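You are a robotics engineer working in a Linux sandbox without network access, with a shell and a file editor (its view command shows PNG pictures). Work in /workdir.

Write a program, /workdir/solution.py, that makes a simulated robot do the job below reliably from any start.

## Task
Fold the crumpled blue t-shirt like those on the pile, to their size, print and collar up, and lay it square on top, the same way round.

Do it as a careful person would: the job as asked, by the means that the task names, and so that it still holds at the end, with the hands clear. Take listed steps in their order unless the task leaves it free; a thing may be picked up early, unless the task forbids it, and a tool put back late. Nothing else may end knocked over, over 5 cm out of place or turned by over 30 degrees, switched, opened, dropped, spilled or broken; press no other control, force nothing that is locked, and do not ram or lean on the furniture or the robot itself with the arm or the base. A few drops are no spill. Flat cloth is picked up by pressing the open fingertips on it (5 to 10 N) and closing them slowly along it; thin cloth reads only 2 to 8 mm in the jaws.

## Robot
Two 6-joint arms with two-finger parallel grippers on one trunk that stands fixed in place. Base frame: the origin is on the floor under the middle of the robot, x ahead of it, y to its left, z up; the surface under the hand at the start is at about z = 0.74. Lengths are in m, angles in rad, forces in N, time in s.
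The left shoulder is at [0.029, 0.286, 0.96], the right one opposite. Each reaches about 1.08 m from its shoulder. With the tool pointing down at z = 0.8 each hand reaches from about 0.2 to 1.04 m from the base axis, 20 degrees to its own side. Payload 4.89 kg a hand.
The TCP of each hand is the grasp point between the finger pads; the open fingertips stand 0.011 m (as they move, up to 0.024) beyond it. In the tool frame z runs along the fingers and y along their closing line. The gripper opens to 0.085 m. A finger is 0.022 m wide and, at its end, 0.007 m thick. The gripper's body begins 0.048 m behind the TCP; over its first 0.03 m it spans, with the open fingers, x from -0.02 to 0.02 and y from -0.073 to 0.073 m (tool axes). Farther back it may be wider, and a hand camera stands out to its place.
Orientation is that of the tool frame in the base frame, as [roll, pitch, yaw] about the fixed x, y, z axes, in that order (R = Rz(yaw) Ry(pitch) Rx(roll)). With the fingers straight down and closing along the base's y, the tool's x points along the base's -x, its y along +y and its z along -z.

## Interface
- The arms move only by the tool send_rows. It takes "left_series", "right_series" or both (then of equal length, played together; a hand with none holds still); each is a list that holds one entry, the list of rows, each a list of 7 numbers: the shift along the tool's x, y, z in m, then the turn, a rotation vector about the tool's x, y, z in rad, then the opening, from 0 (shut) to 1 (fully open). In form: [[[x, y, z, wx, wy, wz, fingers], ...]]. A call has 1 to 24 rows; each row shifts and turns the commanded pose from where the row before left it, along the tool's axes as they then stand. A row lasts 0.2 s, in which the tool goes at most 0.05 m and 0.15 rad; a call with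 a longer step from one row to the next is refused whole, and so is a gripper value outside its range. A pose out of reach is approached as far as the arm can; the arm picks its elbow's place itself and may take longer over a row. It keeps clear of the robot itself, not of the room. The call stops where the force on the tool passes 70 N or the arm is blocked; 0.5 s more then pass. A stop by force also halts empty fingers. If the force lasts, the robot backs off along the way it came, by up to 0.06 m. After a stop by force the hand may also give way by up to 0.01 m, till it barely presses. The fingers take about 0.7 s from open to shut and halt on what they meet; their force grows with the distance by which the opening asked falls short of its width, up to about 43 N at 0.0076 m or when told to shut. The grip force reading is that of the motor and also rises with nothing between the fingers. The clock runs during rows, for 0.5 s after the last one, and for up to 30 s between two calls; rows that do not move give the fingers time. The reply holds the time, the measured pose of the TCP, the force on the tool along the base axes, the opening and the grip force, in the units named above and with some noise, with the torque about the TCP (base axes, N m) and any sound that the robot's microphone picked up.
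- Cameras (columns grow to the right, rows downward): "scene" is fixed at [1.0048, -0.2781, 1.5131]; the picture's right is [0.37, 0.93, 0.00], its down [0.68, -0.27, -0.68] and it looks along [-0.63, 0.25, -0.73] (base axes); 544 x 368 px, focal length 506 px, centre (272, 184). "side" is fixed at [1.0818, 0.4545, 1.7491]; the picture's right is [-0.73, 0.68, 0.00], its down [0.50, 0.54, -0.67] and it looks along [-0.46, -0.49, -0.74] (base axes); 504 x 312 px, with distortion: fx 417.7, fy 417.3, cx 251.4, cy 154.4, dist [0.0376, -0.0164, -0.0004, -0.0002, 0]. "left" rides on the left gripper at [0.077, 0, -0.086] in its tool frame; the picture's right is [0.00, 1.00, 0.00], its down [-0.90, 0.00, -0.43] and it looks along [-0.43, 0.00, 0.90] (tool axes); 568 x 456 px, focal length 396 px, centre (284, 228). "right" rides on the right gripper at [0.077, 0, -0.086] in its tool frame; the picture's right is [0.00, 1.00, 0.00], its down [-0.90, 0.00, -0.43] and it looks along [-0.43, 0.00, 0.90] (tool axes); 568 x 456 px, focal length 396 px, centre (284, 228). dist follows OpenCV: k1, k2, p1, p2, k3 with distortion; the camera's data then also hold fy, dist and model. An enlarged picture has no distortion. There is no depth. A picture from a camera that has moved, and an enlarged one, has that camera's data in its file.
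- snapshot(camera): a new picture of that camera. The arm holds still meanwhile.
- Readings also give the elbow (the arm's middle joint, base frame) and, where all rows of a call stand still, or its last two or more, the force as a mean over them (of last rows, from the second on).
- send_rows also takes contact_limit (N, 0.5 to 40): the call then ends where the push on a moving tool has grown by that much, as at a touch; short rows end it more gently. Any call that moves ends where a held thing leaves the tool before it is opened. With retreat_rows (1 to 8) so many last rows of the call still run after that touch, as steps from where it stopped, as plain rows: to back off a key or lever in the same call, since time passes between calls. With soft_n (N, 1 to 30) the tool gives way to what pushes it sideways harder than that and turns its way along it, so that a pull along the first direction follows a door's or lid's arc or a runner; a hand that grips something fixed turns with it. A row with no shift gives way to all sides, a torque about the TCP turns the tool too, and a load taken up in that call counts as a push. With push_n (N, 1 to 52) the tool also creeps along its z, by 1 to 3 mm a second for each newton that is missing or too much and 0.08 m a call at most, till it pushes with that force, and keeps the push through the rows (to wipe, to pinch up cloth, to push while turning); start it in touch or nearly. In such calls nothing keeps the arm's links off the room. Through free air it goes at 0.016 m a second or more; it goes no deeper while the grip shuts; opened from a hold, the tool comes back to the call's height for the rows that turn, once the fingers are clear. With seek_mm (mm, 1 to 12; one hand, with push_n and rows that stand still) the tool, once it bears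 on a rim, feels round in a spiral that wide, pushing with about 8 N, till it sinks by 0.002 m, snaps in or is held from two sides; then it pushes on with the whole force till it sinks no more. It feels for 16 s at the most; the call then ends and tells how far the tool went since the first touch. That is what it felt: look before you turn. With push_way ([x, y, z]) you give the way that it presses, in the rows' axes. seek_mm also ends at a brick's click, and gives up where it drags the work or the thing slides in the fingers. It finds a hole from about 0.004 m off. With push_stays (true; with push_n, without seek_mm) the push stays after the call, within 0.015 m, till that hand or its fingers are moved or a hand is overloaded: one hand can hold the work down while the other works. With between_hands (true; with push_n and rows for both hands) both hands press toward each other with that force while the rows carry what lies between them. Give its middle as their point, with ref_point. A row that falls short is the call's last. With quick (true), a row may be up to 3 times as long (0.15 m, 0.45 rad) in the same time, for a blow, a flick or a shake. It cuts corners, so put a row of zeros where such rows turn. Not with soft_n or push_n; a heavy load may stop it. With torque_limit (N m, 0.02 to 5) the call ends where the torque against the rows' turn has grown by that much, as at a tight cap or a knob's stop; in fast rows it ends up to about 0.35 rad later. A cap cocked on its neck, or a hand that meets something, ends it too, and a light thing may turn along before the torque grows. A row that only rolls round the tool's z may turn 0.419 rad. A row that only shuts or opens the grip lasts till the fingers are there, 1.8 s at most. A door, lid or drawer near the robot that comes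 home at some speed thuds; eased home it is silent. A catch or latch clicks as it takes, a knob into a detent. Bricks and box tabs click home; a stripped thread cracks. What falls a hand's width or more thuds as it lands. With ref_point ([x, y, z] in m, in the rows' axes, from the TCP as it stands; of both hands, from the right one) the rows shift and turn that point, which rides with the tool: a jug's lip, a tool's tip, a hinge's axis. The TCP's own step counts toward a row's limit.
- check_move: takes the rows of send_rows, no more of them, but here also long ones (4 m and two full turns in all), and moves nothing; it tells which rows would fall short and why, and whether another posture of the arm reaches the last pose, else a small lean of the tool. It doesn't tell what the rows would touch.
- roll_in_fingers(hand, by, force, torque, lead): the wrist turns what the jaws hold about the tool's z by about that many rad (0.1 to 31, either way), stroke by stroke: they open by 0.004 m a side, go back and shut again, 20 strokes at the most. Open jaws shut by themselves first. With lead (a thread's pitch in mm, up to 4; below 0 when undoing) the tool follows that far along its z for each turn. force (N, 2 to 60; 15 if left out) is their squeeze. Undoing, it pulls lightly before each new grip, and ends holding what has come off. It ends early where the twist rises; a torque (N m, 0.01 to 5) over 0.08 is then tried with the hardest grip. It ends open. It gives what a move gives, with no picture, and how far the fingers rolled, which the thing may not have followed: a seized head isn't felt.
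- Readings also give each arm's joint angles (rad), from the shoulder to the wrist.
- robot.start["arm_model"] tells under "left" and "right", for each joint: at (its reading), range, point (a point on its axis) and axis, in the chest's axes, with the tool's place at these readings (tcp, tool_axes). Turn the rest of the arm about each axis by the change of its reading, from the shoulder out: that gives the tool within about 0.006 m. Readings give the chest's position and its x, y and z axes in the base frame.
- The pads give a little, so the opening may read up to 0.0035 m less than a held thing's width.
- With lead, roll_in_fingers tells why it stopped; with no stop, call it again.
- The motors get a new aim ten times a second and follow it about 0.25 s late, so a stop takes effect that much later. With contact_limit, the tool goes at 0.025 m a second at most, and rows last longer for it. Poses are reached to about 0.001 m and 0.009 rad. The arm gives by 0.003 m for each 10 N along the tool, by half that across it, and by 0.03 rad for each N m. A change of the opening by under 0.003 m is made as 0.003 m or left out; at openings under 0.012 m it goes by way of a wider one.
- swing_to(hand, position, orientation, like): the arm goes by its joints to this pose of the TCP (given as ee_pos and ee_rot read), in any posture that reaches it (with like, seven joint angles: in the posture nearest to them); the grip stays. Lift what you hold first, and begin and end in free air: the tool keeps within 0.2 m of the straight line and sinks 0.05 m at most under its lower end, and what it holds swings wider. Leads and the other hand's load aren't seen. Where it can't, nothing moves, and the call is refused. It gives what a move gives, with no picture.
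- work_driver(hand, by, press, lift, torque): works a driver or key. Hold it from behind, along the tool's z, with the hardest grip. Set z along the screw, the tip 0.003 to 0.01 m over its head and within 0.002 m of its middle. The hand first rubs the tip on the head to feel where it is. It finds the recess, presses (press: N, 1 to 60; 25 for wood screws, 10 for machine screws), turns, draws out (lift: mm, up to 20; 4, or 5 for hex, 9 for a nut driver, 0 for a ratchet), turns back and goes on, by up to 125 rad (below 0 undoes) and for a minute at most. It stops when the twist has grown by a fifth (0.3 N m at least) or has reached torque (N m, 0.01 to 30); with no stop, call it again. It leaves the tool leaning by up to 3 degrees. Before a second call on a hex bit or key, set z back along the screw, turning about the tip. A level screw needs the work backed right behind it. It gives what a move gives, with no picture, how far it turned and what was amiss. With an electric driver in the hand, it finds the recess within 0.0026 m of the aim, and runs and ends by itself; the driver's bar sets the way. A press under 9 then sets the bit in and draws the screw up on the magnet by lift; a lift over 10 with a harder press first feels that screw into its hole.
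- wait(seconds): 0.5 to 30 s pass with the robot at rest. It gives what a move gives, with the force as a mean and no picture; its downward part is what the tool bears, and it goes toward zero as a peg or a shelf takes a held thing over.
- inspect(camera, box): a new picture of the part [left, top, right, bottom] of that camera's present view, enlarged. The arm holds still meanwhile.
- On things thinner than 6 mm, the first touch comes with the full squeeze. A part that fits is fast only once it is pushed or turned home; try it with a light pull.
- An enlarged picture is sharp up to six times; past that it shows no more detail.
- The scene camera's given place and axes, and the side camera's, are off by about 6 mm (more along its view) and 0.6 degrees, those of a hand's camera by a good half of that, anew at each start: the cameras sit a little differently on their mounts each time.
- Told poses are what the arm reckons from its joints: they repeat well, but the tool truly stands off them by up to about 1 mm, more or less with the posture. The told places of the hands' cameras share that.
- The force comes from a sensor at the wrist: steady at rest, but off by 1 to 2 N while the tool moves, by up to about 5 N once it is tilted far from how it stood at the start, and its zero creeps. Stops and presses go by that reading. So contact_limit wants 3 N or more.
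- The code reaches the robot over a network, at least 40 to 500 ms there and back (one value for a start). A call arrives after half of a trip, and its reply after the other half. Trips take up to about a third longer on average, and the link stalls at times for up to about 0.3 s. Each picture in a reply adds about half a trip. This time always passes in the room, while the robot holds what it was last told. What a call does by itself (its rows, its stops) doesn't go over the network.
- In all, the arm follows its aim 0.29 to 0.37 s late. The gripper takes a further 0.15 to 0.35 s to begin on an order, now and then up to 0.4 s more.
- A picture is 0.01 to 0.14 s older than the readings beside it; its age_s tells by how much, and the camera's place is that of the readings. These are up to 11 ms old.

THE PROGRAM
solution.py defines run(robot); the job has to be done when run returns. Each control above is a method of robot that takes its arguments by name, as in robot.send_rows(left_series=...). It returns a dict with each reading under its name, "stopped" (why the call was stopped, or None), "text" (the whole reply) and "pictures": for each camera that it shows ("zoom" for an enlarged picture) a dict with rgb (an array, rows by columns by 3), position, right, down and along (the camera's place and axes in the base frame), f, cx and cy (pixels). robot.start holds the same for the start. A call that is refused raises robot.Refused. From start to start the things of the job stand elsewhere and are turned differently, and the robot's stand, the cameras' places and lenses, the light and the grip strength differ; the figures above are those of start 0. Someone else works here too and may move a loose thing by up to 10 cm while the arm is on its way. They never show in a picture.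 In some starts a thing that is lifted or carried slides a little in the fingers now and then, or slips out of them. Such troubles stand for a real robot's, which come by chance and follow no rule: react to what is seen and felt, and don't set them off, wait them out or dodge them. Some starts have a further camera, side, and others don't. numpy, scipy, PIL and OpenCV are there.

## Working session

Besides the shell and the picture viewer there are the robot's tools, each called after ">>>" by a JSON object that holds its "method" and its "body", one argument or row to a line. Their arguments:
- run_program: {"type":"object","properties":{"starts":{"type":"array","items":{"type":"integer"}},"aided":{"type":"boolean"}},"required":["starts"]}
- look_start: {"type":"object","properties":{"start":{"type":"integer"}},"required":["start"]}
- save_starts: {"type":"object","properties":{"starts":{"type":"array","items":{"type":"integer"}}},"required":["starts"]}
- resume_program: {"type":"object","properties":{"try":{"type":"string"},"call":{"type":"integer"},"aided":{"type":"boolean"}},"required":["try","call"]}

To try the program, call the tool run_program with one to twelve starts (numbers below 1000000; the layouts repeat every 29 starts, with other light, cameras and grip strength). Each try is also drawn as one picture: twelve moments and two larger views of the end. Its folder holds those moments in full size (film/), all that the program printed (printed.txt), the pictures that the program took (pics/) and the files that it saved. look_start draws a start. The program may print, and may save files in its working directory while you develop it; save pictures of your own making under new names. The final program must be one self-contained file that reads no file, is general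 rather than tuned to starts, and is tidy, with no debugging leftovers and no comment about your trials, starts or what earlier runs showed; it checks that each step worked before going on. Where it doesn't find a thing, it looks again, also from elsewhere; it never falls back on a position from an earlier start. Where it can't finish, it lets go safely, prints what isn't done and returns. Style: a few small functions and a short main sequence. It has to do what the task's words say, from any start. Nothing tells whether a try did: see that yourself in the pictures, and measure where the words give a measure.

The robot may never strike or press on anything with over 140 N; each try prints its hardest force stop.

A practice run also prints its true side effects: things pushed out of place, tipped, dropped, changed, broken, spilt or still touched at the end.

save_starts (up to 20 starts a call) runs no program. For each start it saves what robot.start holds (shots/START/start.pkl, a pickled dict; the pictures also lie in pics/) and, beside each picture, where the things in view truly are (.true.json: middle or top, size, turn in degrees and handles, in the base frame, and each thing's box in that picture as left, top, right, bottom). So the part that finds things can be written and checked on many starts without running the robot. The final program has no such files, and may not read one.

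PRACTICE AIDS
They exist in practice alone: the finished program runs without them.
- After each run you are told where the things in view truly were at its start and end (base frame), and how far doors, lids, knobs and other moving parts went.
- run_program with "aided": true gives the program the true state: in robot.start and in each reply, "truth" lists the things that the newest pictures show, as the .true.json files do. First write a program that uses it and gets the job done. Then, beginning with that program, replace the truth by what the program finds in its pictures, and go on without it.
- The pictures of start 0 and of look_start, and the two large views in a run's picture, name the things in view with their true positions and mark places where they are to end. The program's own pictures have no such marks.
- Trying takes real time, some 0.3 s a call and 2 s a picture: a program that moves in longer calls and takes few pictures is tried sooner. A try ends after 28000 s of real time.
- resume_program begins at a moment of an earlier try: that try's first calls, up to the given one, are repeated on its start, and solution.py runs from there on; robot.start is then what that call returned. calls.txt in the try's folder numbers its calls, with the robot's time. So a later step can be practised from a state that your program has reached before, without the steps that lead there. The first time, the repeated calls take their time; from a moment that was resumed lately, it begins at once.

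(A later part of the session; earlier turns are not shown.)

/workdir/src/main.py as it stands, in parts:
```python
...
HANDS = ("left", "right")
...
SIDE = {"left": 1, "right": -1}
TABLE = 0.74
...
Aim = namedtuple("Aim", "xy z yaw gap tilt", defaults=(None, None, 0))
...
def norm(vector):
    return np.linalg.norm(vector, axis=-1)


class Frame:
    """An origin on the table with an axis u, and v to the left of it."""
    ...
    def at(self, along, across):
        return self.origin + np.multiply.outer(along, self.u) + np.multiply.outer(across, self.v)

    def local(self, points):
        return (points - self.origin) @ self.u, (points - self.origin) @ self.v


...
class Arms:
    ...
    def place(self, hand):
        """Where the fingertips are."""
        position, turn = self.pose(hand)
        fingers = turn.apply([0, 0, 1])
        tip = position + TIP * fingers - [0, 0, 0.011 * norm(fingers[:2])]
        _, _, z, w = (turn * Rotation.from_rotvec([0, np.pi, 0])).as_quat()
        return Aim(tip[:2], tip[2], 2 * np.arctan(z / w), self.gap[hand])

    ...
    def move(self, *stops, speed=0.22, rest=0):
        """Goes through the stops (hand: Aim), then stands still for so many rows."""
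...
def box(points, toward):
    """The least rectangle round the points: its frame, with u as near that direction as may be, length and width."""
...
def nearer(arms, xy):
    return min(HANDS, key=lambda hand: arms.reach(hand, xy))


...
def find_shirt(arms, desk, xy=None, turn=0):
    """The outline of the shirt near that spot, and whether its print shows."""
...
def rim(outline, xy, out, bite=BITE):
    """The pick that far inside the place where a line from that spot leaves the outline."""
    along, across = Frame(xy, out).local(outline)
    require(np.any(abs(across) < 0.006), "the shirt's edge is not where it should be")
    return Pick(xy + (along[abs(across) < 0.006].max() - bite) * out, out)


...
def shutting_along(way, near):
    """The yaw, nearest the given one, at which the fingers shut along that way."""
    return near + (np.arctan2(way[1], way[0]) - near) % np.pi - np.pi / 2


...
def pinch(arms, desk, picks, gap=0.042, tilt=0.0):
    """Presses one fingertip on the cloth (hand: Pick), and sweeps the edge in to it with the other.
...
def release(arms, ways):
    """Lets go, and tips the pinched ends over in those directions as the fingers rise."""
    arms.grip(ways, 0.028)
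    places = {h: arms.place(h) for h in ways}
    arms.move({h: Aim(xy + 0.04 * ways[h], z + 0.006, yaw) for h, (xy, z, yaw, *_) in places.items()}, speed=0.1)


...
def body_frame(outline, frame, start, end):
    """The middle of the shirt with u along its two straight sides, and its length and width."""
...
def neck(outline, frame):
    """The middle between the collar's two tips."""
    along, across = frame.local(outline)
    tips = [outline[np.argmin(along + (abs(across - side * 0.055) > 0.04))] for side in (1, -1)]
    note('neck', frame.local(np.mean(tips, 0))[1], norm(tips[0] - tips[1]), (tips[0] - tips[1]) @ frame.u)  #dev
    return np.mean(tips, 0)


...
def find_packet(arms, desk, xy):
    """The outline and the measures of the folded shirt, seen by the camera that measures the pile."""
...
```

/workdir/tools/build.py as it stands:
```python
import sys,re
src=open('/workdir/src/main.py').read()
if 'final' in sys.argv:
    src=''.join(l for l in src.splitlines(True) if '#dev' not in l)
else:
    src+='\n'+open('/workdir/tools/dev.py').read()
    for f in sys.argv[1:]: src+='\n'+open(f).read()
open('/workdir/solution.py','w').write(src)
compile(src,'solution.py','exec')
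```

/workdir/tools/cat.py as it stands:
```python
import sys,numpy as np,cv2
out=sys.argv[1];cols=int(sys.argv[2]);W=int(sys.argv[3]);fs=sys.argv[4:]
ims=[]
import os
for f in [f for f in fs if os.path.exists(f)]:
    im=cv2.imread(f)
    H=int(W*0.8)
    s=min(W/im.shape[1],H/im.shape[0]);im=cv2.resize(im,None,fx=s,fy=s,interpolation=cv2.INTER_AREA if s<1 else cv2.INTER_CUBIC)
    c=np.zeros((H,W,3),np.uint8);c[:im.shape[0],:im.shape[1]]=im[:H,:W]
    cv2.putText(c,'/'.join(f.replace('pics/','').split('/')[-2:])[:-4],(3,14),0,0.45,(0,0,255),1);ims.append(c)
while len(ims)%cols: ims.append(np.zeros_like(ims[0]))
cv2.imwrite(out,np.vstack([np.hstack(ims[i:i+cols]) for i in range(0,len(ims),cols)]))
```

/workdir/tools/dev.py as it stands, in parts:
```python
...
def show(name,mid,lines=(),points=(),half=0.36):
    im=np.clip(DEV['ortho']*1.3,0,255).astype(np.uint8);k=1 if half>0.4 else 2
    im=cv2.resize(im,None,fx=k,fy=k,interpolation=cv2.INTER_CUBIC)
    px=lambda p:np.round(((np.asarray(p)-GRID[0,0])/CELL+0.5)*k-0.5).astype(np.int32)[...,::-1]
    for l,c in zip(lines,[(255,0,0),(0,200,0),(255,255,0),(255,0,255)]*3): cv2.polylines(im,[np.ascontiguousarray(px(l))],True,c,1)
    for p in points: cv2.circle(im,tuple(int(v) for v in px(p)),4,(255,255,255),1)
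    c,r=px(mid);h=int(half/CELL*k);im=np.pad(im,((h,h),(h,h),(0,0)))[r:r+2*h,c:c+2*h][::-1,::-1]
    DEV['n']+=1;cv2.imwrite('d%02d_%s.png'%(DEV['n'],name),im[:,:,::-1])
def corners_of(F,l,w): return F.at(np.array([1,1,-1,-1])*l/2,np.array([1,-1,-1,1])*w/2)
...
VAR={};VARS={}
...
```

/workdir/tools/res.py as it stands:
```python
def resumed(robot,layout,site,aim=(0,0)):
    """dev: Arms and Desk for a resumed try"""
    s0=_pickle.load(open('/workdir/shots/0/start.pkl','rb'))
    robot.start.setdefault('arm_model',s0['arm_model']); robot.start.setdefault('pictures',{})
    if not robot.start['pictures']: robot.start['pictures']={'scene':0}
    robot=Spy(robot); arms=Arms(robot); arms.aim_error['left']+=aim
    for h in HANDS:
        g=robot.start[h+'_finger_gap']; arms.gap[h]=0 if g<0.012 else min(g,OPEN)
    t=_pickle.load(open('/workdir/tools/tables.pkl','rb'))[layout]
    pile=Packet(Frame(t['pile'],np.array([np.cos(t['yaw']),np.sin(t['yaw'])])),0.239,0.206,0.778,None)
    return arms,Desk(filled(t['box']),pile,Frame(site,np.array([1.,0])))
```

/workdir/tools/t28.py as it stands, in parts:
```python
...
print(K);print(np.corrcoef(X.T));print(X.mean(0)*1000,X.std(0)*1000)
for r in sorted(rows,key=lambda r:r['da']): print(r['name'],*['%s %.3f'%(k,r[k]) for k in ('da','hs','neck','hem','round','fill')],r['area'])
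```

View /workdir/view/s.png

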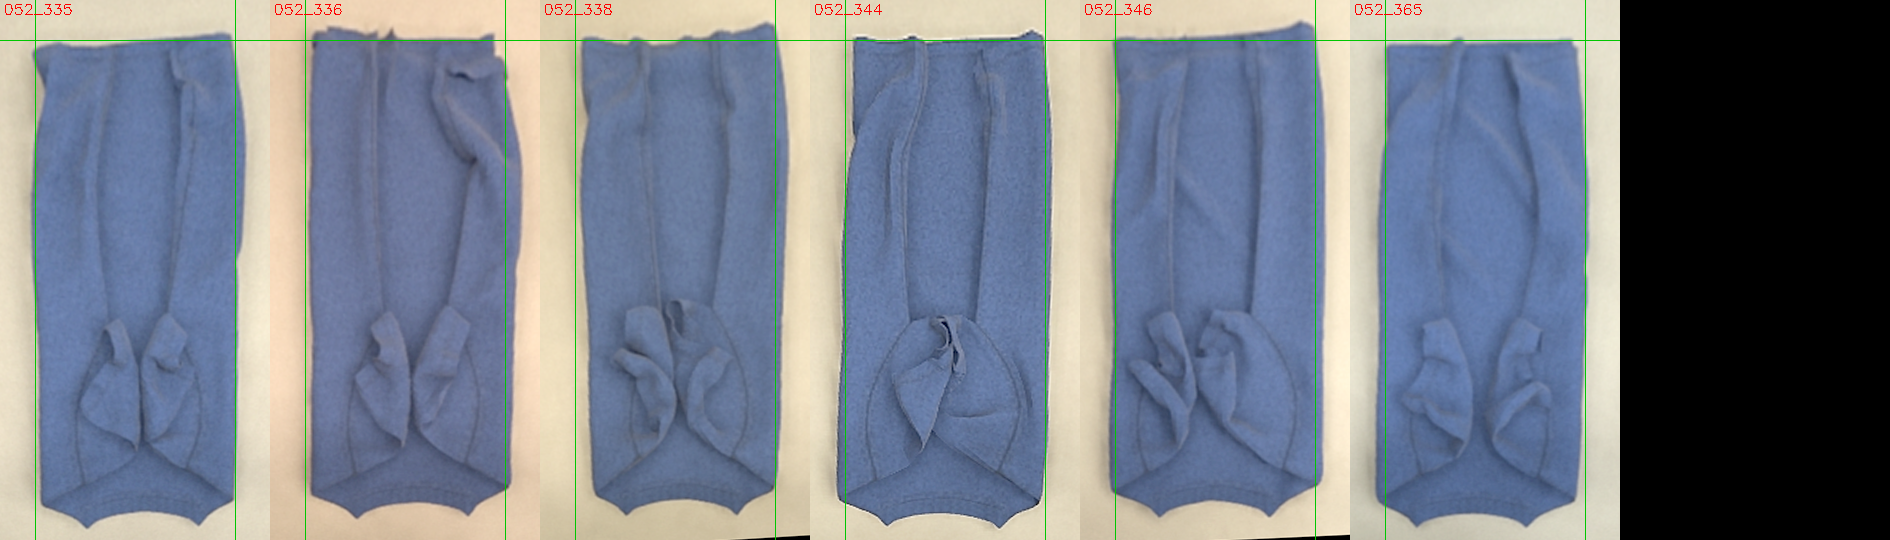

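View /workdir/view/p.png

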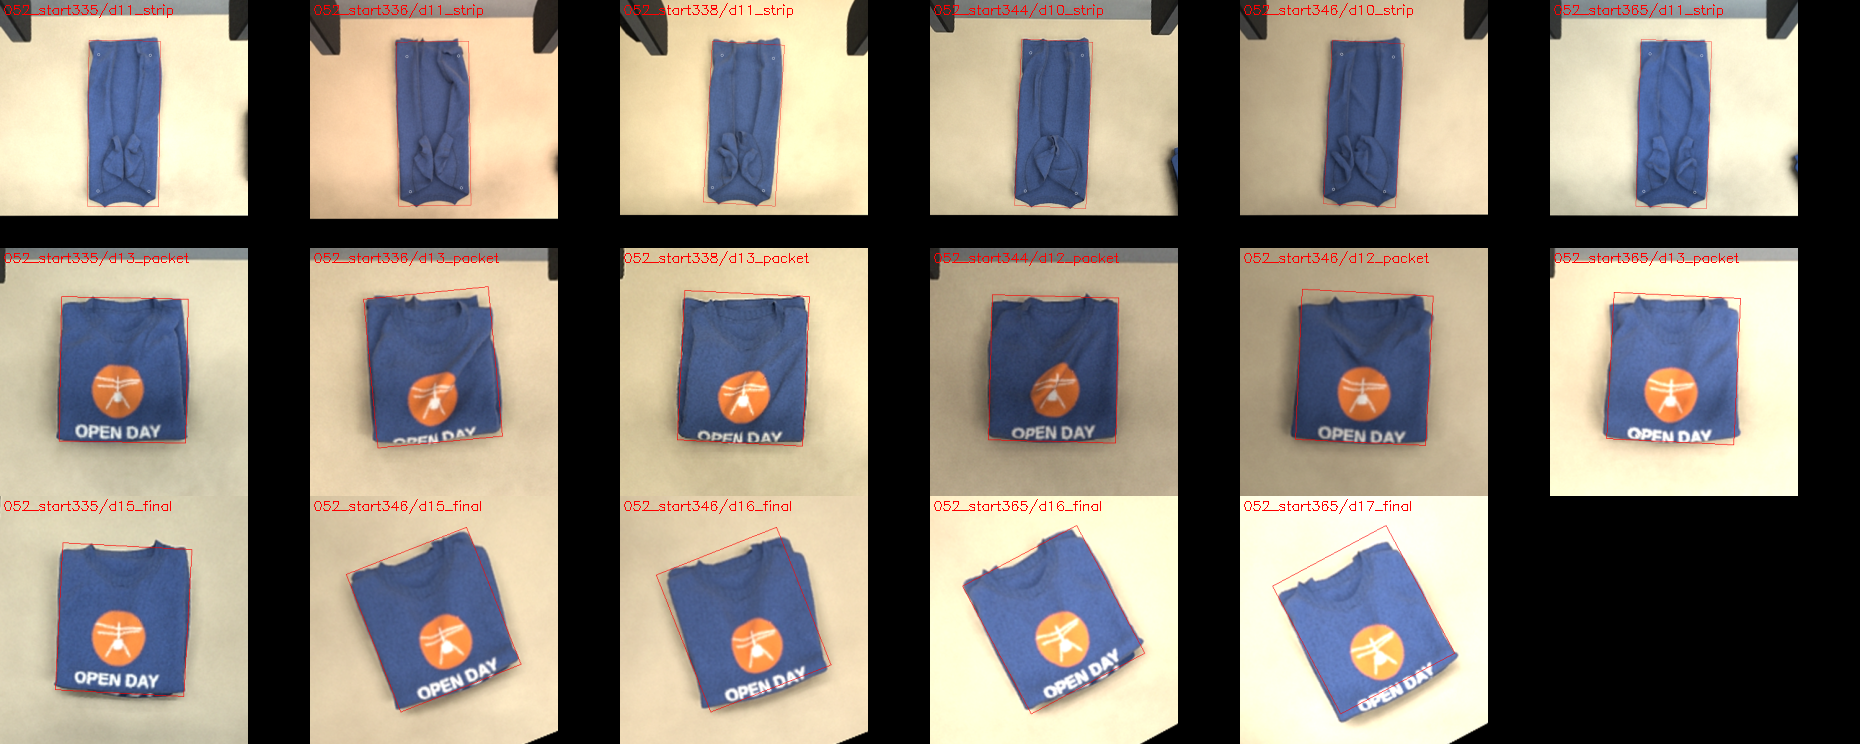

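```bash
cd /workdir; sed -i "s/for k in ('da','hs','neck','hem','round','fill')/for k in ('da','hs','neck','hem','gl','gr','round','fill')/; s/key=lambda r:r\['da'\]/key=lambda r:r['round']/" tools/t28.py; python tools/t28.py 037 038 044 045 046 050 052 | cut -c1-150; sed -n '/^#79 /,/^#86 /p' runs/052_start344/log.txt | cut -c1-220
```

```text
['hem', 'neck', 'da', 'hs', 'gl', 'gr', 'fill', 'round', 'area', 'lv']
[[ 1.   -0.23 -0.15  0.29 -0.13 -0.09 -0.16 -0.3  -0.38 -0.42]
 [-0.23  1.    0.36  0.24  0.17 -0.12  0.27  0.39  0.36  0.31]
 [-0.15  0.36  1.    0.46  0.01  0.07  0.15  0.21  0.16  0.27]
 [ 0.29  0.24  0.46  1.    0.03  0.21  0.1   0.12 -0.08  0.19]
 [-0.13  0.17  0.01  0.03  1.    0.08  0.01  0.18  0.13  0.31]
 [-0.09 -0.12  0.07  0.21  0.08  1.    0.03  0.07 -0.04  0.08]
 [-0.16  0.27  0.15  0.1   0.01  0.03  1.    0.37  0.37  0.15]
 [-0.3   0.39  0.21  0.12  0.18  0.07  0.37  1.    0.73  0.4 ]
 [-0.38  0.36  0.16 -0.08  0.13 -0.04  0.37  0.73  1.    0.44]
 [-0.42  0.31  0.27  0.19  0.31  0.08  0.15  0.4   0.44  1.  ]]
[    0.85    -0.08    -3.33   -12.02  2783.33  3632.05   898.88   845.05 51954.87     1.5 ] [   3.94    3.96    4.51   11.3   996.46 1396.47   27.36  
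038_start138 da -0.001 hs -0.034 neck -0.008 hem -0.001 gl 1.100 gr 2.200 round 0.667 fill 0.858 43.06
046_start196 da -0.007 hs -0.017 neck -0.010 hem 0.006 gl 2.000 gr 3.600 round 0.672 fill 0.868 41.26
050_start291 da -0.003 hs -0.017 neck -0.002 hem 0.006 gl 2.000 gr 3.500 round 0.679 fill 0.877 46.0
044_start152 da -0.012 hs -0.028 neck -0.004 hem 0.006 gl 2.300 gr 2.900 round 0.724 fill 0.812 40.72
052_start344 da 0.001 hs -0.010 neck 0.000 hem -0.002 gl 2.000 gr 3.100 round 0.731 fill 0.927 44.52
052_start336 da -0.011 hs 0.003 neck -0.003 hem 0.005 gl 2.000 gr 3.100 round 0.743 fill 0.887 47.94
045_start99 da 0.005 hs 0.028 neck 0.002 hem 0.007 gl 1.500 gr 4.100 round 0.772 fill 0.824 46.68
052_start338 da -0.000 hs -0.014 neck 0.006 hem -0.002 gl 1.700 gr 3.600 round 0.780 fill 0.912 48.66
044_start153 da -0.001 hs -0.003 neck -0.006 hem 0.005 gl 3.200 gr 3.600 round 0.800 fill 0.905 52.48
045_start51 da 0.002 hs 0.004 neck -0.007 hem 0.003 gl 2.100 gr 7.100 round 0.801 fill 0.908 46.04
038_start102 da -0.009 hs -0.016 neck -0.002 hem 0.001 gl 2.500 gr 3.600 round 0.803 fill 0.839 51.14
037_start84 da -0.001 hs -0.007 neck 0.003 hem 0.001 gl 1.900 gr 6.400 round 0.805 fill 0.905 47.92
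037_start88 da -0.003 hs -0.001 neck -0.002 hem 0.001 gl 3.500 gr 3.200 round 0.805 fill 0.859 54.5
038_start124 da -0.010 hs -0.021 neck -0.002 hem 0.009 gl 3.200 gr 4.300 round 0.807 fill 0.877 52.98
044_start154 da 0.002 hs -0.006 neck -0.003 hem 0.005 gl 2.400 gr 4.300 round 0.808 fill 0.925 50.74
044_start156 da -0.003 hs -0.010 neck 0.000 hem -0.001 gl 7.200 gr 4.000 round 0.809 fill 0.843 43.46
038_start130 da -0.006 hs -0.018 neck 0.002 hem -0.005 gl 3.500 gr 2.400 round 0.811 fill 0.898 52.32
045_start188 da -0.005 hs -0.017 neck 0.000 hem -0.001 gl 1.900 gr 6.100 round 0.811 fill 0.927 48.6
037_start83 da -0.006 hs -0.020 neck -0.001 hem -0.000 gl 2.700 gr 3.900 round 0.812 fill 0.918 51.08
045_start182 da -0.001 hs -0.018 neck 0.007 hem 0.001 gl 3.200 gr 2.900 round 0.813 fill 0.908 53.82
044_start149 da -0.009 hs -0.024 neck -0.003 hem -0.005 gl 2.900 gr 2.900 round 0.814 fill 0.863 50.48
044_start148 da -0.002 hs -0.014 neck -0.005 hem 0.007 gl 3.200 gr 3.500 round 0.818 fill 0.912 52.12
045_start119 da -0.006 hs -0.020 neck 0.003 hem 0.005 gl 2.000 gr 2.400 round 0.819 fill 0.900 51.64
045_start51 da -0.017 hs -0.023 neck -0.007 hem 0.013 gl 2.300 gr 3.900 round 0.819 fill 0.858 42.7
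045_start105 da -0.011 hs -0.003 neck 0.005 hem 0.001 gl 3.200 gr 3.200 round 0.820 fill 0.919 52.1
050_start100 da -0.003 hs -0.010 neck 0.002 hem 0.007 gl 3.700 gr 4.400 round 0.823 fill 0.914 53.36
037_start78 da -0.006 hs -0.010 neck -0.000 hem 0.003 gl 4.800 gr 3.600 round 0.831 fill 0.869 51.06
038_start117 da -0.002 hs -0.020 neck 0.003 hem -0.007 gl 2.800 gr 2.800 round 0.832 fill 0.884 56.14
037_start81 da -0.006 hs -0.014 neck 0.001 hem -0.001 gl 1.900 gr 2.400 round 0.834 fill 0.889 49.16
045_start122 da -0.010 hs -0.024 neck -0.004 hem -0.005 gl 2.300 gr 4.300 round 0.834 fill 0.892 54.72
037_start87 da -0.008 hs -0.020 neck -0.002 hem 0.000 gl 2.900 gr 4.000 round 0.835 fill 0.909 52.56
044_start155 da -0.003 hs -0.016 neck -0.004 hem 0.001 gl 2.500 gr 3.500 round 0.836 fill 0.946 51.1
045_start94 da -0.011 hs -0.022 neck -0.007 hem -0.002 gl 2.400 gr 4.000 round 0.839 fill 0.934 53.14
050_start310 da -0.007 hs -0.020 neck -0.006 hem 0.002 gl 2.400 gr 2.000 round 0.840 fill 0.908 56.1
044_start151 da 0.001 hs -0.008 neck 0.001 hem -0.004 gl 3.500 gr 5.900 round 0.848 fill 0.913 47.08
046_start167 da 0.002 hs -0.002 neck -0.001 hem 0.003 gl 2.400 gr 4.000 round 0.850 fill 0.853 48.52
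038_start95 da -0.005 hs -0.015 neck 0.001 hem -0.001 gl 6.500 gr 4.600 round 0.853 fill 0.907 56.74
038_start92 da 0.002 hs -0.012 neck 0.005 hem 0.000 gl 2.900 gr 2.400 round 0.854 fill 0.917 53.86
038_start90 da -0.005 hs -0.007 neck 0.000 hem 0.004 gl 2.000 gr 2.400 round 0.856 fill 0.909 51.56
050_start305 da -0.005 hs -0.015 neck -0.000 hem 0.000 gl 2.900 gr 2.400 round 0.859 fill 0.923 50.3
045_start98 da 0.005 hs 0.006 neck 0.007 hem 0.003 gl 4.700 gr 3.100 round 0.862 fill 0.923 52.74
050_start302 da -0.004 hs -0.014 neck 0.000 hem -0.002 gl 2.300 gr 2.900 round 0.862 fill 0.919 52.92
046_start180 da -0.005 hs -0.015 neck 0.001 hem -0.004 gl 1.500 gr 2.200 round 0.864 fill 0.913 52.9
050_start298 da -0.008 hs -0.015 neck -0.009 hem 0.006 gl 1.900 gr 3.200 round 0.864 fill 0.915 52.54
044_start150 da -0.006 hs -0.008 neck 0.002 hem 0.004 gl 3.100 gr 2.900 round 0.865 fill 0.901 52.66
044_start147 da 0.002 hs 0.001 neck 0.004 hem -0.001 gl 4.400 gr 6.000 round 0.870 fill 0.931 51.88
044_start148 da -0.007 hs -0.011 neck -0.001 hem 0.006 gl 2.400 gr 2.400 round 0.870 fill 0.882 51.86
044_start149 da 0.003 hs -0.017 neck 0.002 hem -0.004 gl 2.000 gr 2.400 round 0.873 fill 0.913 56.28
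037_start85 da -0.000 hs -0.011 neck 0.003 hem -0.001 gl 3.600 gr 2.700 round 0.875 fill 0.906 52.02
038_start146 da 0.003 hs -0.014 neck -0.000 hem 0.002 gl 2.500 gr 3.600 round 0.875 fill 0.864 54.22
044_start151 da -0.008 hs -0.005 neck 0.003 hem 0.003 gl 2.400 gr 3.300 round 0.875 fill 0.912 50.26
046_start113 da -0.005 hs -0.060 neck 0.002 hem -0.010 gl 3.600 gr 3.600 round 0.876 fill 0.882 61.58
045_start91 da -0.004 hs -0.024 neck -0.007 hem -0.000 gl 2.300 gr 3.400 round 0.878 fill 0.913 52.68
052_start365 da -0.002 hs -0.006 neck 0.006 hem 0.002 gl 2.400 gr 2.800 round 0.880 fill 0.901 52.46
046_start225 da -0.000 hs 0.002 neck -0.008 hem 0.004 gl 3.300 gr 6.400 round 0.882 fill 0.871 51.52
038_start93 da 0.002 hs -0.022 neck -0.003 hem 0.000 gl 2.300 gr 2.000 round 0.884 fill 0.851 54.7
044_start156 da -0.003 hs -0.008 neck 0.005 hem 0.003 gl 2.900 gr 2.900 round 0.885 fill 0.916 54.4
050_start304 da -0.009 hs -0.015 neck 0.003 hem 0.000 gl 3.200 gr 3.600 round 0.887 fill 0.916 54.66
037_start89 da -0.003 hs -0.018 neck -0.001 hem -0.003 gl 2.800 gr 3.200 round 0.888 fill 0.925 52.88
044_start153 da 0.001 hs -0.017 neck 0.002 hem 0.002 gl 2.300 gr 3.200 round 0.889 fill 0.903 57.3
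050_start307 da -0.002 hs -0.018 neck 0.003 hem 0.005 gl 3.700 gr 2.200 round 0.889 fill 0.919 51.32
050_start94 da -0.002 hs -0.008 neck 0.002 hem 0.004 gl 3.600 gr 2.900 round 0.891 fill 0.943 56.86
050_start301 da -0.003 hs -0.021 neck -0.001 hem 0.002 gl 1.900 gr 3.600 round 0.892 fill 0.923 52.46
052_start335 da -0.003 hs -0.008 neck -0.001 hem -0.005 gl 4.800 gr 3.600 round 0.893 fill 0.915 50.92
045_start99 da -0.003 hs -0.005 neck 0.000 hem -0.000 gl 2.000 gr 4.300 round 0.894 fill 0.937 54.16
037_start86 da 0.002 hs -0.004 neck 0.009 hem 0.002 gl 2.300 gr 2.300 round 0.895 fill 0.908 52.7
044_start150 da 0.004 hs 0.015 neck 0.006 hem 0.002 gl 1.900 gr 2.400 round 0.899 fill 0.943 55.66
045_start175 da -0.005 hs -0.009 neck -0.001 hem 0.003 gl 2.500 gr 3.600 round 0.899 fill 0.880 59.32
045_start98 da -0.007 hs -0.010 neck -0.003 hem -0.002 gl 3.100 gr 4.700 round 0.899 fill 0.925 53.48
037_start82 da -0.004 hs -0.014 neck -0.003 hem -0.003 gl 2.900 gr 4.400 round 0.902 fill 0.887 51.76
044_start147 da -0.006 hs -0.015 neck 0.001 hem -0.005 gl 3.200 gr 3.200 round 0.904 fill 0.895 54.5
037_start79 da -0.001 hs -0.011 neck 0.004 hem -0.003 gl 3.600 gr 2.700 round 0.909 fill 0.920 57.92
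044_start151 da 0.006 hs 0.014 neck 0.000 hem -0.000 gl 2.900 gr 3.300 round 0.909 fill 0.888 53.32
044_start154 da -0.004 hs -0.010 neck 0.004 hem -0.005 gl 2.400 gr 6.400 round 0.909 fill 0.892 56.8
044_start155 da -0.001 hs -0.004 neck 0.001 hem -0.003 gl 2.500 gr 11.200 round 0.911 fill 0.902 56.26
052_start346 da -0.002 hs -0.022 neck 0.004 hem -0.000 gl 2.400 gr 2.700 round 0.914 fill 0.888 52.7
044_start159 da 0.007 hs 0.002 neck 0.002 hem -0.003 gl 2.100 gr 3.900 round 0.916 fill 0.909 55.18
044_start153 da -0.006 hs -0.018 neck 0.002 hem 0.000 gl 2.000 gr 3.600 round 0.918 fill 0.886 56.34
#79 t=None real=1/748 snapshot  {'camera': 'left'}  
      note taken
>> body 0.204 0.484 -2.731 -2.171
>> neck -0.0 0.112 -0.001
>> strip 0.484 0.204 0.209 0.196 -2.451
#80 t=187.4 real=7/755 send_rows [16]   L [0.3749, 0.1432, 0.7746] F[-0.3, -0.7, -1.0] gap 0.0479 0.1 | R [0.3722, -0.0071, 0.7712] F[0.2, 0.0, 0.1] gap 0.0473 0.2
#81 t=190.9 real=22/777 send_rows [9] {'push_n': 7}  L [0.3999, 0.1414, 0.7668] F[-2.7, -1.3, 5.3] gap 0.002 21.3 | R [0.3977, -0.0079, 0.7667] F[-0.2, 0.0, 6.2] gap 0.0031 21.2
>> gaps [2.0, 3.1]
#82 t=196.8 real=38/815 send_rows [24]   L [0.8051, 0.1269, 0.7872] F[-0.2, -1.0, -1.2] gap 0.002 21.8 | R [0.7982, -0.0246, 0.7846] F[0.0, 0.2, 1.3] gap 0.0027 22.2
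#83 t=198.6 real=14/829 send_rows [1]   L [0.8051, 0.1268, 0.7873] F[0.2, -0.2, -0.7] gap 0.0279 0.0 | R [0.7982, -0.0248, 0.7846] F[0.2, -0.2, 0.3] gap 0.0275 0.0
#84 t=200.4 real=12/841 send_rows [3]   L [0.8445, 0.125, 0.7937] F[-0.5, 0.0, -1.2] gap 0.0279 0.0 | R [0.8374, -0.0261, 0.7904] F[-0.8, -0.3, -0.7] gap 0.0279 0.0
#85 t=205.1 real=12/854 send_rows [18]   L [0.4506, 0.3499, 1.074] F[-0.2, -0.2, -0.6] gap 0.0279 0.0 | R [0.3361, -0.3438, 1.1417] F[0.0, 0.5, 0.3] gap 0.0853 0.1
#86 t=None real=2/856 snapshot  {'camera': 'right'}  
```

```bash
cd /workdir; grep -h '>> \(aim\|pile\|site\)' runs/052_start344/log.txt runs/052_start336/log.txt runs/052_start338/log.txt runs/050_start291/log.txt; cat > src/r5.py <<'E'
VAR.update(snap=0)
CASES={344:(25,(0.61,0.06),(0.424,-0.394),8.3),336:(17,(0.6,0.0),(0.436,-0.478),26.5),338:(19,(0.63,0.0),(0.585,-0.63),-11.9),291:(1,(0.78,0.0),(0.792,-0.406),-16)}
def setup(robot,start):
    layout,site,pile,yaw=CASES[start]
    log=open('/workdir/runs/%s/log.txt'%{344:'052_start344',336:'052_start336',338:'052_start338',291:'050_start291'}[start]).read()
    aim=[float(x) for x in log.split('>> aim ')[1].split('\n')[0].split()]
    arms,desk=resumed(robot,layout,site)
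    arms.aim_error[nearer(arms,desk.site.origin)]+=aim
    desk.pile=desk.pile._replace(frame=Frame(pile,np.array([np.cos(np.radians(yaw)),np.sin(np.radians(yaw))])),width=0.208)
    return arms,desk
def both(arms):
    for h in HANDS: arms.robot.snapshot(camera=h)
def run(robot):
    arms,desk=setup(robot,START)
    outline,_=find_shirt(arms,desk)
    strip,length,width=body_frame(outline,box(outline,desk.site.u)[0],-0.18,0.08)
    collar=Frame(neck(outline,strip),strip.u)
    picks={h:rim(outline,collar.at(0.06,SIDE[h]*ACROSS),-strip.u,DEEP) for h in HANDS}
    along=np.mean([strip.local(pick.xy)[0] for pick in picks.values()])
    ends={h:strip.at(0.004-along,SIDE[h]*(ACROSS+0.001)) for h in HANDS}
    show('strip',strip.origin,[corners_of(strip,length,desk.pile.width)],[p.xy for p in picks.values()]+list(ends.values()))
    send=arms.send
    def spy(rows,**o):
        if 'push_n' in o: both(arms)
        send(rows,**o)
    arms.send=spy
    pinch(arms,desk,picks,GAP,TILT);both(arms);arms.send=send
    stops=[]
    for s in np.linspace(0,1,9)[1:]:
        stops.append({})
        for h,end in ends.items():
            xy,_,yaw,*_=arms.place(h);turn=shutting_along(strip.u,yaw)-yaw
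            stops[-1][h]=Aim(xy+(end-xy)*(1-np.cos(np.pi*s))/2,TABLE+0.026*s+ARC*norm(end-xy)*np.sin(np.pi*s),yaw+s*turn*(abs(turn)<0.9))
    arms.move(*stops[:2],speed=0.16);both(arms)
    arms.move(*stops[2:4],speed=0.16);both(arms)
    arms.move(*stops[4:],speed=0.16);both(arms)
    release(arms,{h:strip.u for h in HANDS});both(arms)
    with suppress(Setback): find_packet(arms,desk,strip.at(length/4,0))
START=344;ACROSS=0.074;DEEP=0.032;GAP=0.048;TILT=0.1;ARC=0.42
E
python tools/build.py tools/res.py src/r5.py
```

```text
>> pile [0.424, -0.394] 8.13 0.237 0.207 0.77 [-0.036, 0.006]
>> site [0.61, 0.06] 0.877 berth [0.0, 0.0] [0.424, -0.394]
>> aim 0.003 -0.001
>> pile [0.424, -0.396] 9.462 0.238 0.206 0.77 [-0.035, 0.008]
>> pile [0.436, -0.478] 24.222 0.237 0.21 0.768 [-0.036, 0.004]
>> site [0.6, 0.0] 0.841 berth [0.0, 0.0] [0.436, -0.478]
>> aim 0.002 -0.007
>> pile [0.436, -0.479] 25.67 0.237 0.207 0.768 [-0.035, 0.005]
>> pile [0.585, -0.63] -13.07 0.242 0.209 0.77 [-0.036, 0.006]
>> site [0.63, 0.0] 0.868 berth [0.0, 0.0] [0.585, -0.63]
>> aim -0.002 -0.006
>> pile [0.583, -0.631] -12.105 0.239 0.208 0.771 [-0.035, 0.008]
>> pile [0.8, -0.241] -16.735 0.238 0.209 0.781 [-0.035, 0.005]
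>> site [0.78, 0.0] 1.007 berth [0.04, -0.16] [0.792, -0.406]
>> aim -0.003 0.0
>> pile [0.782, -0.41] -20.118 0.235 0.204 0.782 [-0.037, 0.007]
```

>>> {"method": "resume_program", "body": {
  "try": "052_start344",
  "call": 79
}}

```text
start 344: the program ran to its end; ended at 216 s after 23 calls; force stops 0; side effects: none; picture: runs/053_start344/film.png
truly, at the start (base frame, m): blue t-shirt middle [0.381, -0.059, 0.766], its own corners (two of the hem, then the upper outer ends) [[0.323, -0.075, 0.746], [0.355, -0.032, 0.742], [0.387, -0.093, 0.741], [0.396, 0.087, 0.747]], the middle of its top edge [0.425, -0.025, 0.742], 20% lying open; folded blue t-shirt middle [0.43, -0.389, 0.771], turned -80.0 degrees; folded blue t-shirt middle [0.433, -0.39, 0.75], turned -83.0 degrees
truly, at the end (base frame, m): blue t-shirt middle [0.712, 0.056, 0.754], its own corners (two of the hem, then the upper outer ends) [[0.827, 0.087, 0.755], [0.827, 0.02, 0.753], [0.712, 0.047, 0.758], [0.63, 0.138, 0.754]], the middle of its top edge [0.834, 0.05, 0.758], 27% lying open
```

```bash
cd /workdir; cat > tools/seq.sh <<'E'
d=$(ls -d runs/* | tail -1); grep '>> \(gaps\|neat\|packet\|X\)' $d/log.txt
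python tools/cat.py view/b.png 5 378 $(ls $d/pics/*.png | tail -13 | head -12 | grep right | head -6 | sed -n '2,6p') $(ls $d/pics/*.png | tail -13 | head -12 | grep left | sed -n '2,6p') $(ls $d/pics/*.png | tail -13 | head -2) $d/d*strip.png $d/d*packet.png
E
sh tools/seq.sh
```

```text
>> gaps [2.0, 3.1]
>> packet 0.238 0.204 0.209 0.928
>> neat [-0.0, -0.0, 0.001, -0.0] 0.921 0.773 47.24 [-0.037, -0.004]
```

View /workdir/view/b.png

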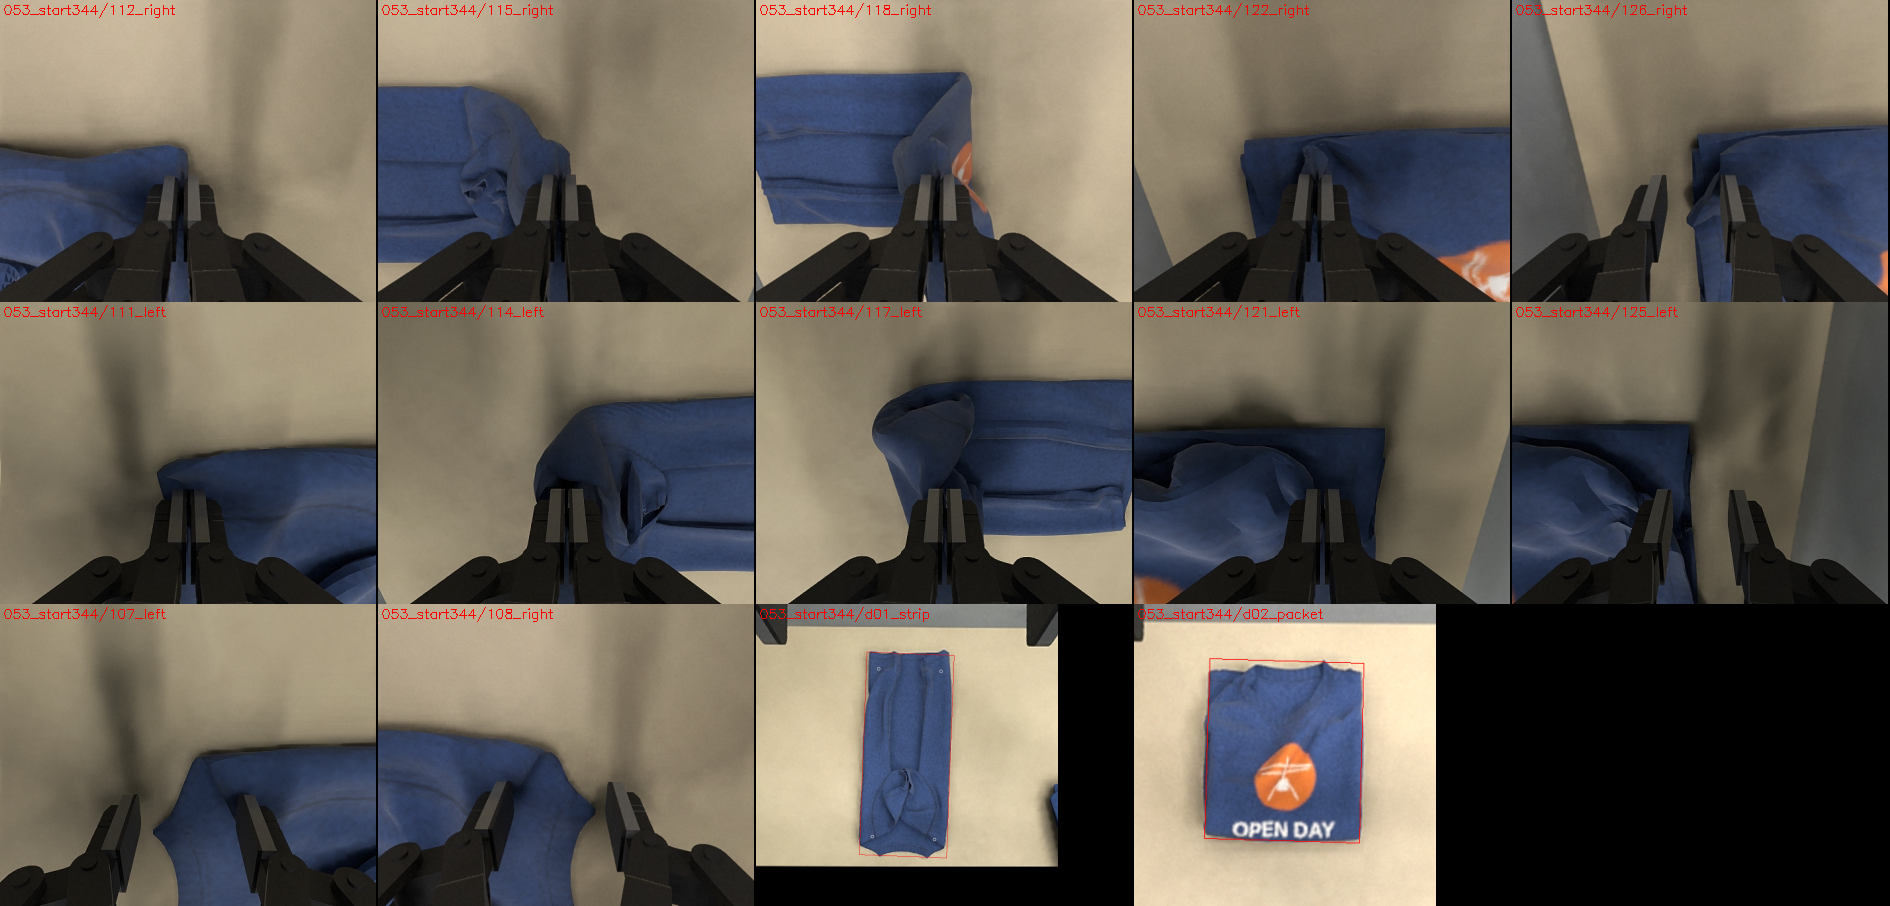

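```bash
cd /workdir; cat src/r5.py; cat tools/res.py; cat tools/seq.sh; wc -l src/main.py
```

```text
VAR.update(snap=0)
CASES={344:(25,(0.61,0.06),(0.424,-0.394),8.3),336:(17,(0.6,0.0),(0.436,-0.478),26.5),338:(19,(0.63,0.0),(0.585,-0.63),-11.9),291:(1,(0.78,0.0),(0.792,-0.406),-16)}
def setup(robot,start):
    layout,site,pile,yaw=CASES[start]
    log=open('/workdir/runs/%s/log.txt'%{344:'052_start344',336:'052_start336',338:'052_start338',291:'050_start291'}[start]).read()
    aim=[float(x) for x in log.split('>> aim ')[1].split('\n')[0].split()]
    arms,desk=resumed(robot,layout,site)
    arms.aim_error[nearer(arms,desk.site.origin)]+=aim
    desk.pile=desk.pile._replace(frame=Frame(pile,np.array([np.cos(np.radians(yaw)),np.sin(np.radians(yaw))])),width=0.208)
    return arms,desk
def both(arms):
    for h in HANDS: arms.robot.snapshot(camera=h)
def run(robot):
    arms,desk=setup(robot,START)
    outline,_=find_shirt(arms,desk)
    strip,length,width=body_frame(outline,box(outline,desk.site.u)[0],-0.18,0.08)
    collar=Frame(neck(outline,strip),strip.u)
    picks={h:rim(outline,collar.at(0.06,SIDE[h]*ACROSS),-strip.u,DEEP) for h in HANDS}
    along=np.mean([strip.local(pick.xy)[0] for pick in picks.values()])
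    ends={h:strip.at(0.004-along,SIDE[h]*(ACROSS+0.001)) for h in HANDS}
    show('strip',strip.origin,[corners_of(strip,length,desk.pile.width)],[p.xy for p in picks.values()]+list(ends.values()))
    send=arms.send
    def spy(rows,**o):
        if 'push_n' in o: both(arms)
        send(rows,**o)
    arms.send=spy
    pinch(arms,desk,picks,GAP,TILT);both(arms);arms.send=send
    stops=[]
    for s in np.linspace(0,1,9)[1:]:
        stops.append({})
        for h,end in ends.items():
            xy,_,yaw,*_=arms.place(h);turn=shutting_along(strip.u,yaw)-yaw
            stops[-1][h]=Aim(xy+(end-xy)*(1-np.cos(np.pi*s))/2,TABLE+0.026*s+ARC*norm(end-xy)*np.sin(np.pi*s),yaw+s*turn*(abs(turn)<0.9))
    arms.move(*stops[:2],speed=0.16);both(arms)
    arms.move(*stops[2:4],speed=0.16);both(arms)
    arms.move(*stops[4:],speed=0.16);both(arms)
    release(arms,{h:strip.u for h in HANDS});both(arms)
    with suppress(Setback): find_packet(arms,desk,strip.at(length/4,0))
START=344;ACROSS=0.074;DEEP=0.032;GAP=0.048;TILT=0.1;ARC=0.42
def resumed(robot,layout,site,aim=(0,0)):
    """dev: Arms and Desk for a resumed try"""
    s0=_pickle.load(open('/workdir/shots/0/start.pkl','rb'))
    robot.start.setdefault('arm_model',s0['arm_model']); robot.start.setdefault('pictures',{})
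    if not robot.start['pictures']: robot.start['pictures']={'scene':0}
    robot=Spy(robot); arms=Arms(robot); arms.aim_error['left']+=aim
    for h in HANDS:
        g=robot.start[h+'_finger_gap']; arms.gap[h]=0 if g<0.012 else min(g,OPEN)
    t=_pickle.load(open('/workdir/tools/tables.pkl','rb'))[layout]
    pile=Packet(Frame(t['pile'],np.array([np.cos(t['yaw']),np.sin(t['yaw'])])),0.239,0.206,0.778,None)
    return arms,Desk(filled(t['box']),pile,Frame(site,np.array([1.,0])))
d=$(ls -d runs/* | tail -1); grep '>> \(gaps\|neat\|packet\|X\)' $d/log.txt
python tools/cat.py view/b.png 5 378 $(ls $d/pics/*.png | tail -13 | head -12 | grep right | head -6 | sed -n '2,6p') $(ls $d/pics/*.png | tail -13 | head -12 | grep left | sed -n '2,6p') $(ls $d/pics/*.png | tail -13 | head -2) $d/d*strip.png $d/d*packet.png
1026 src/main.py
```

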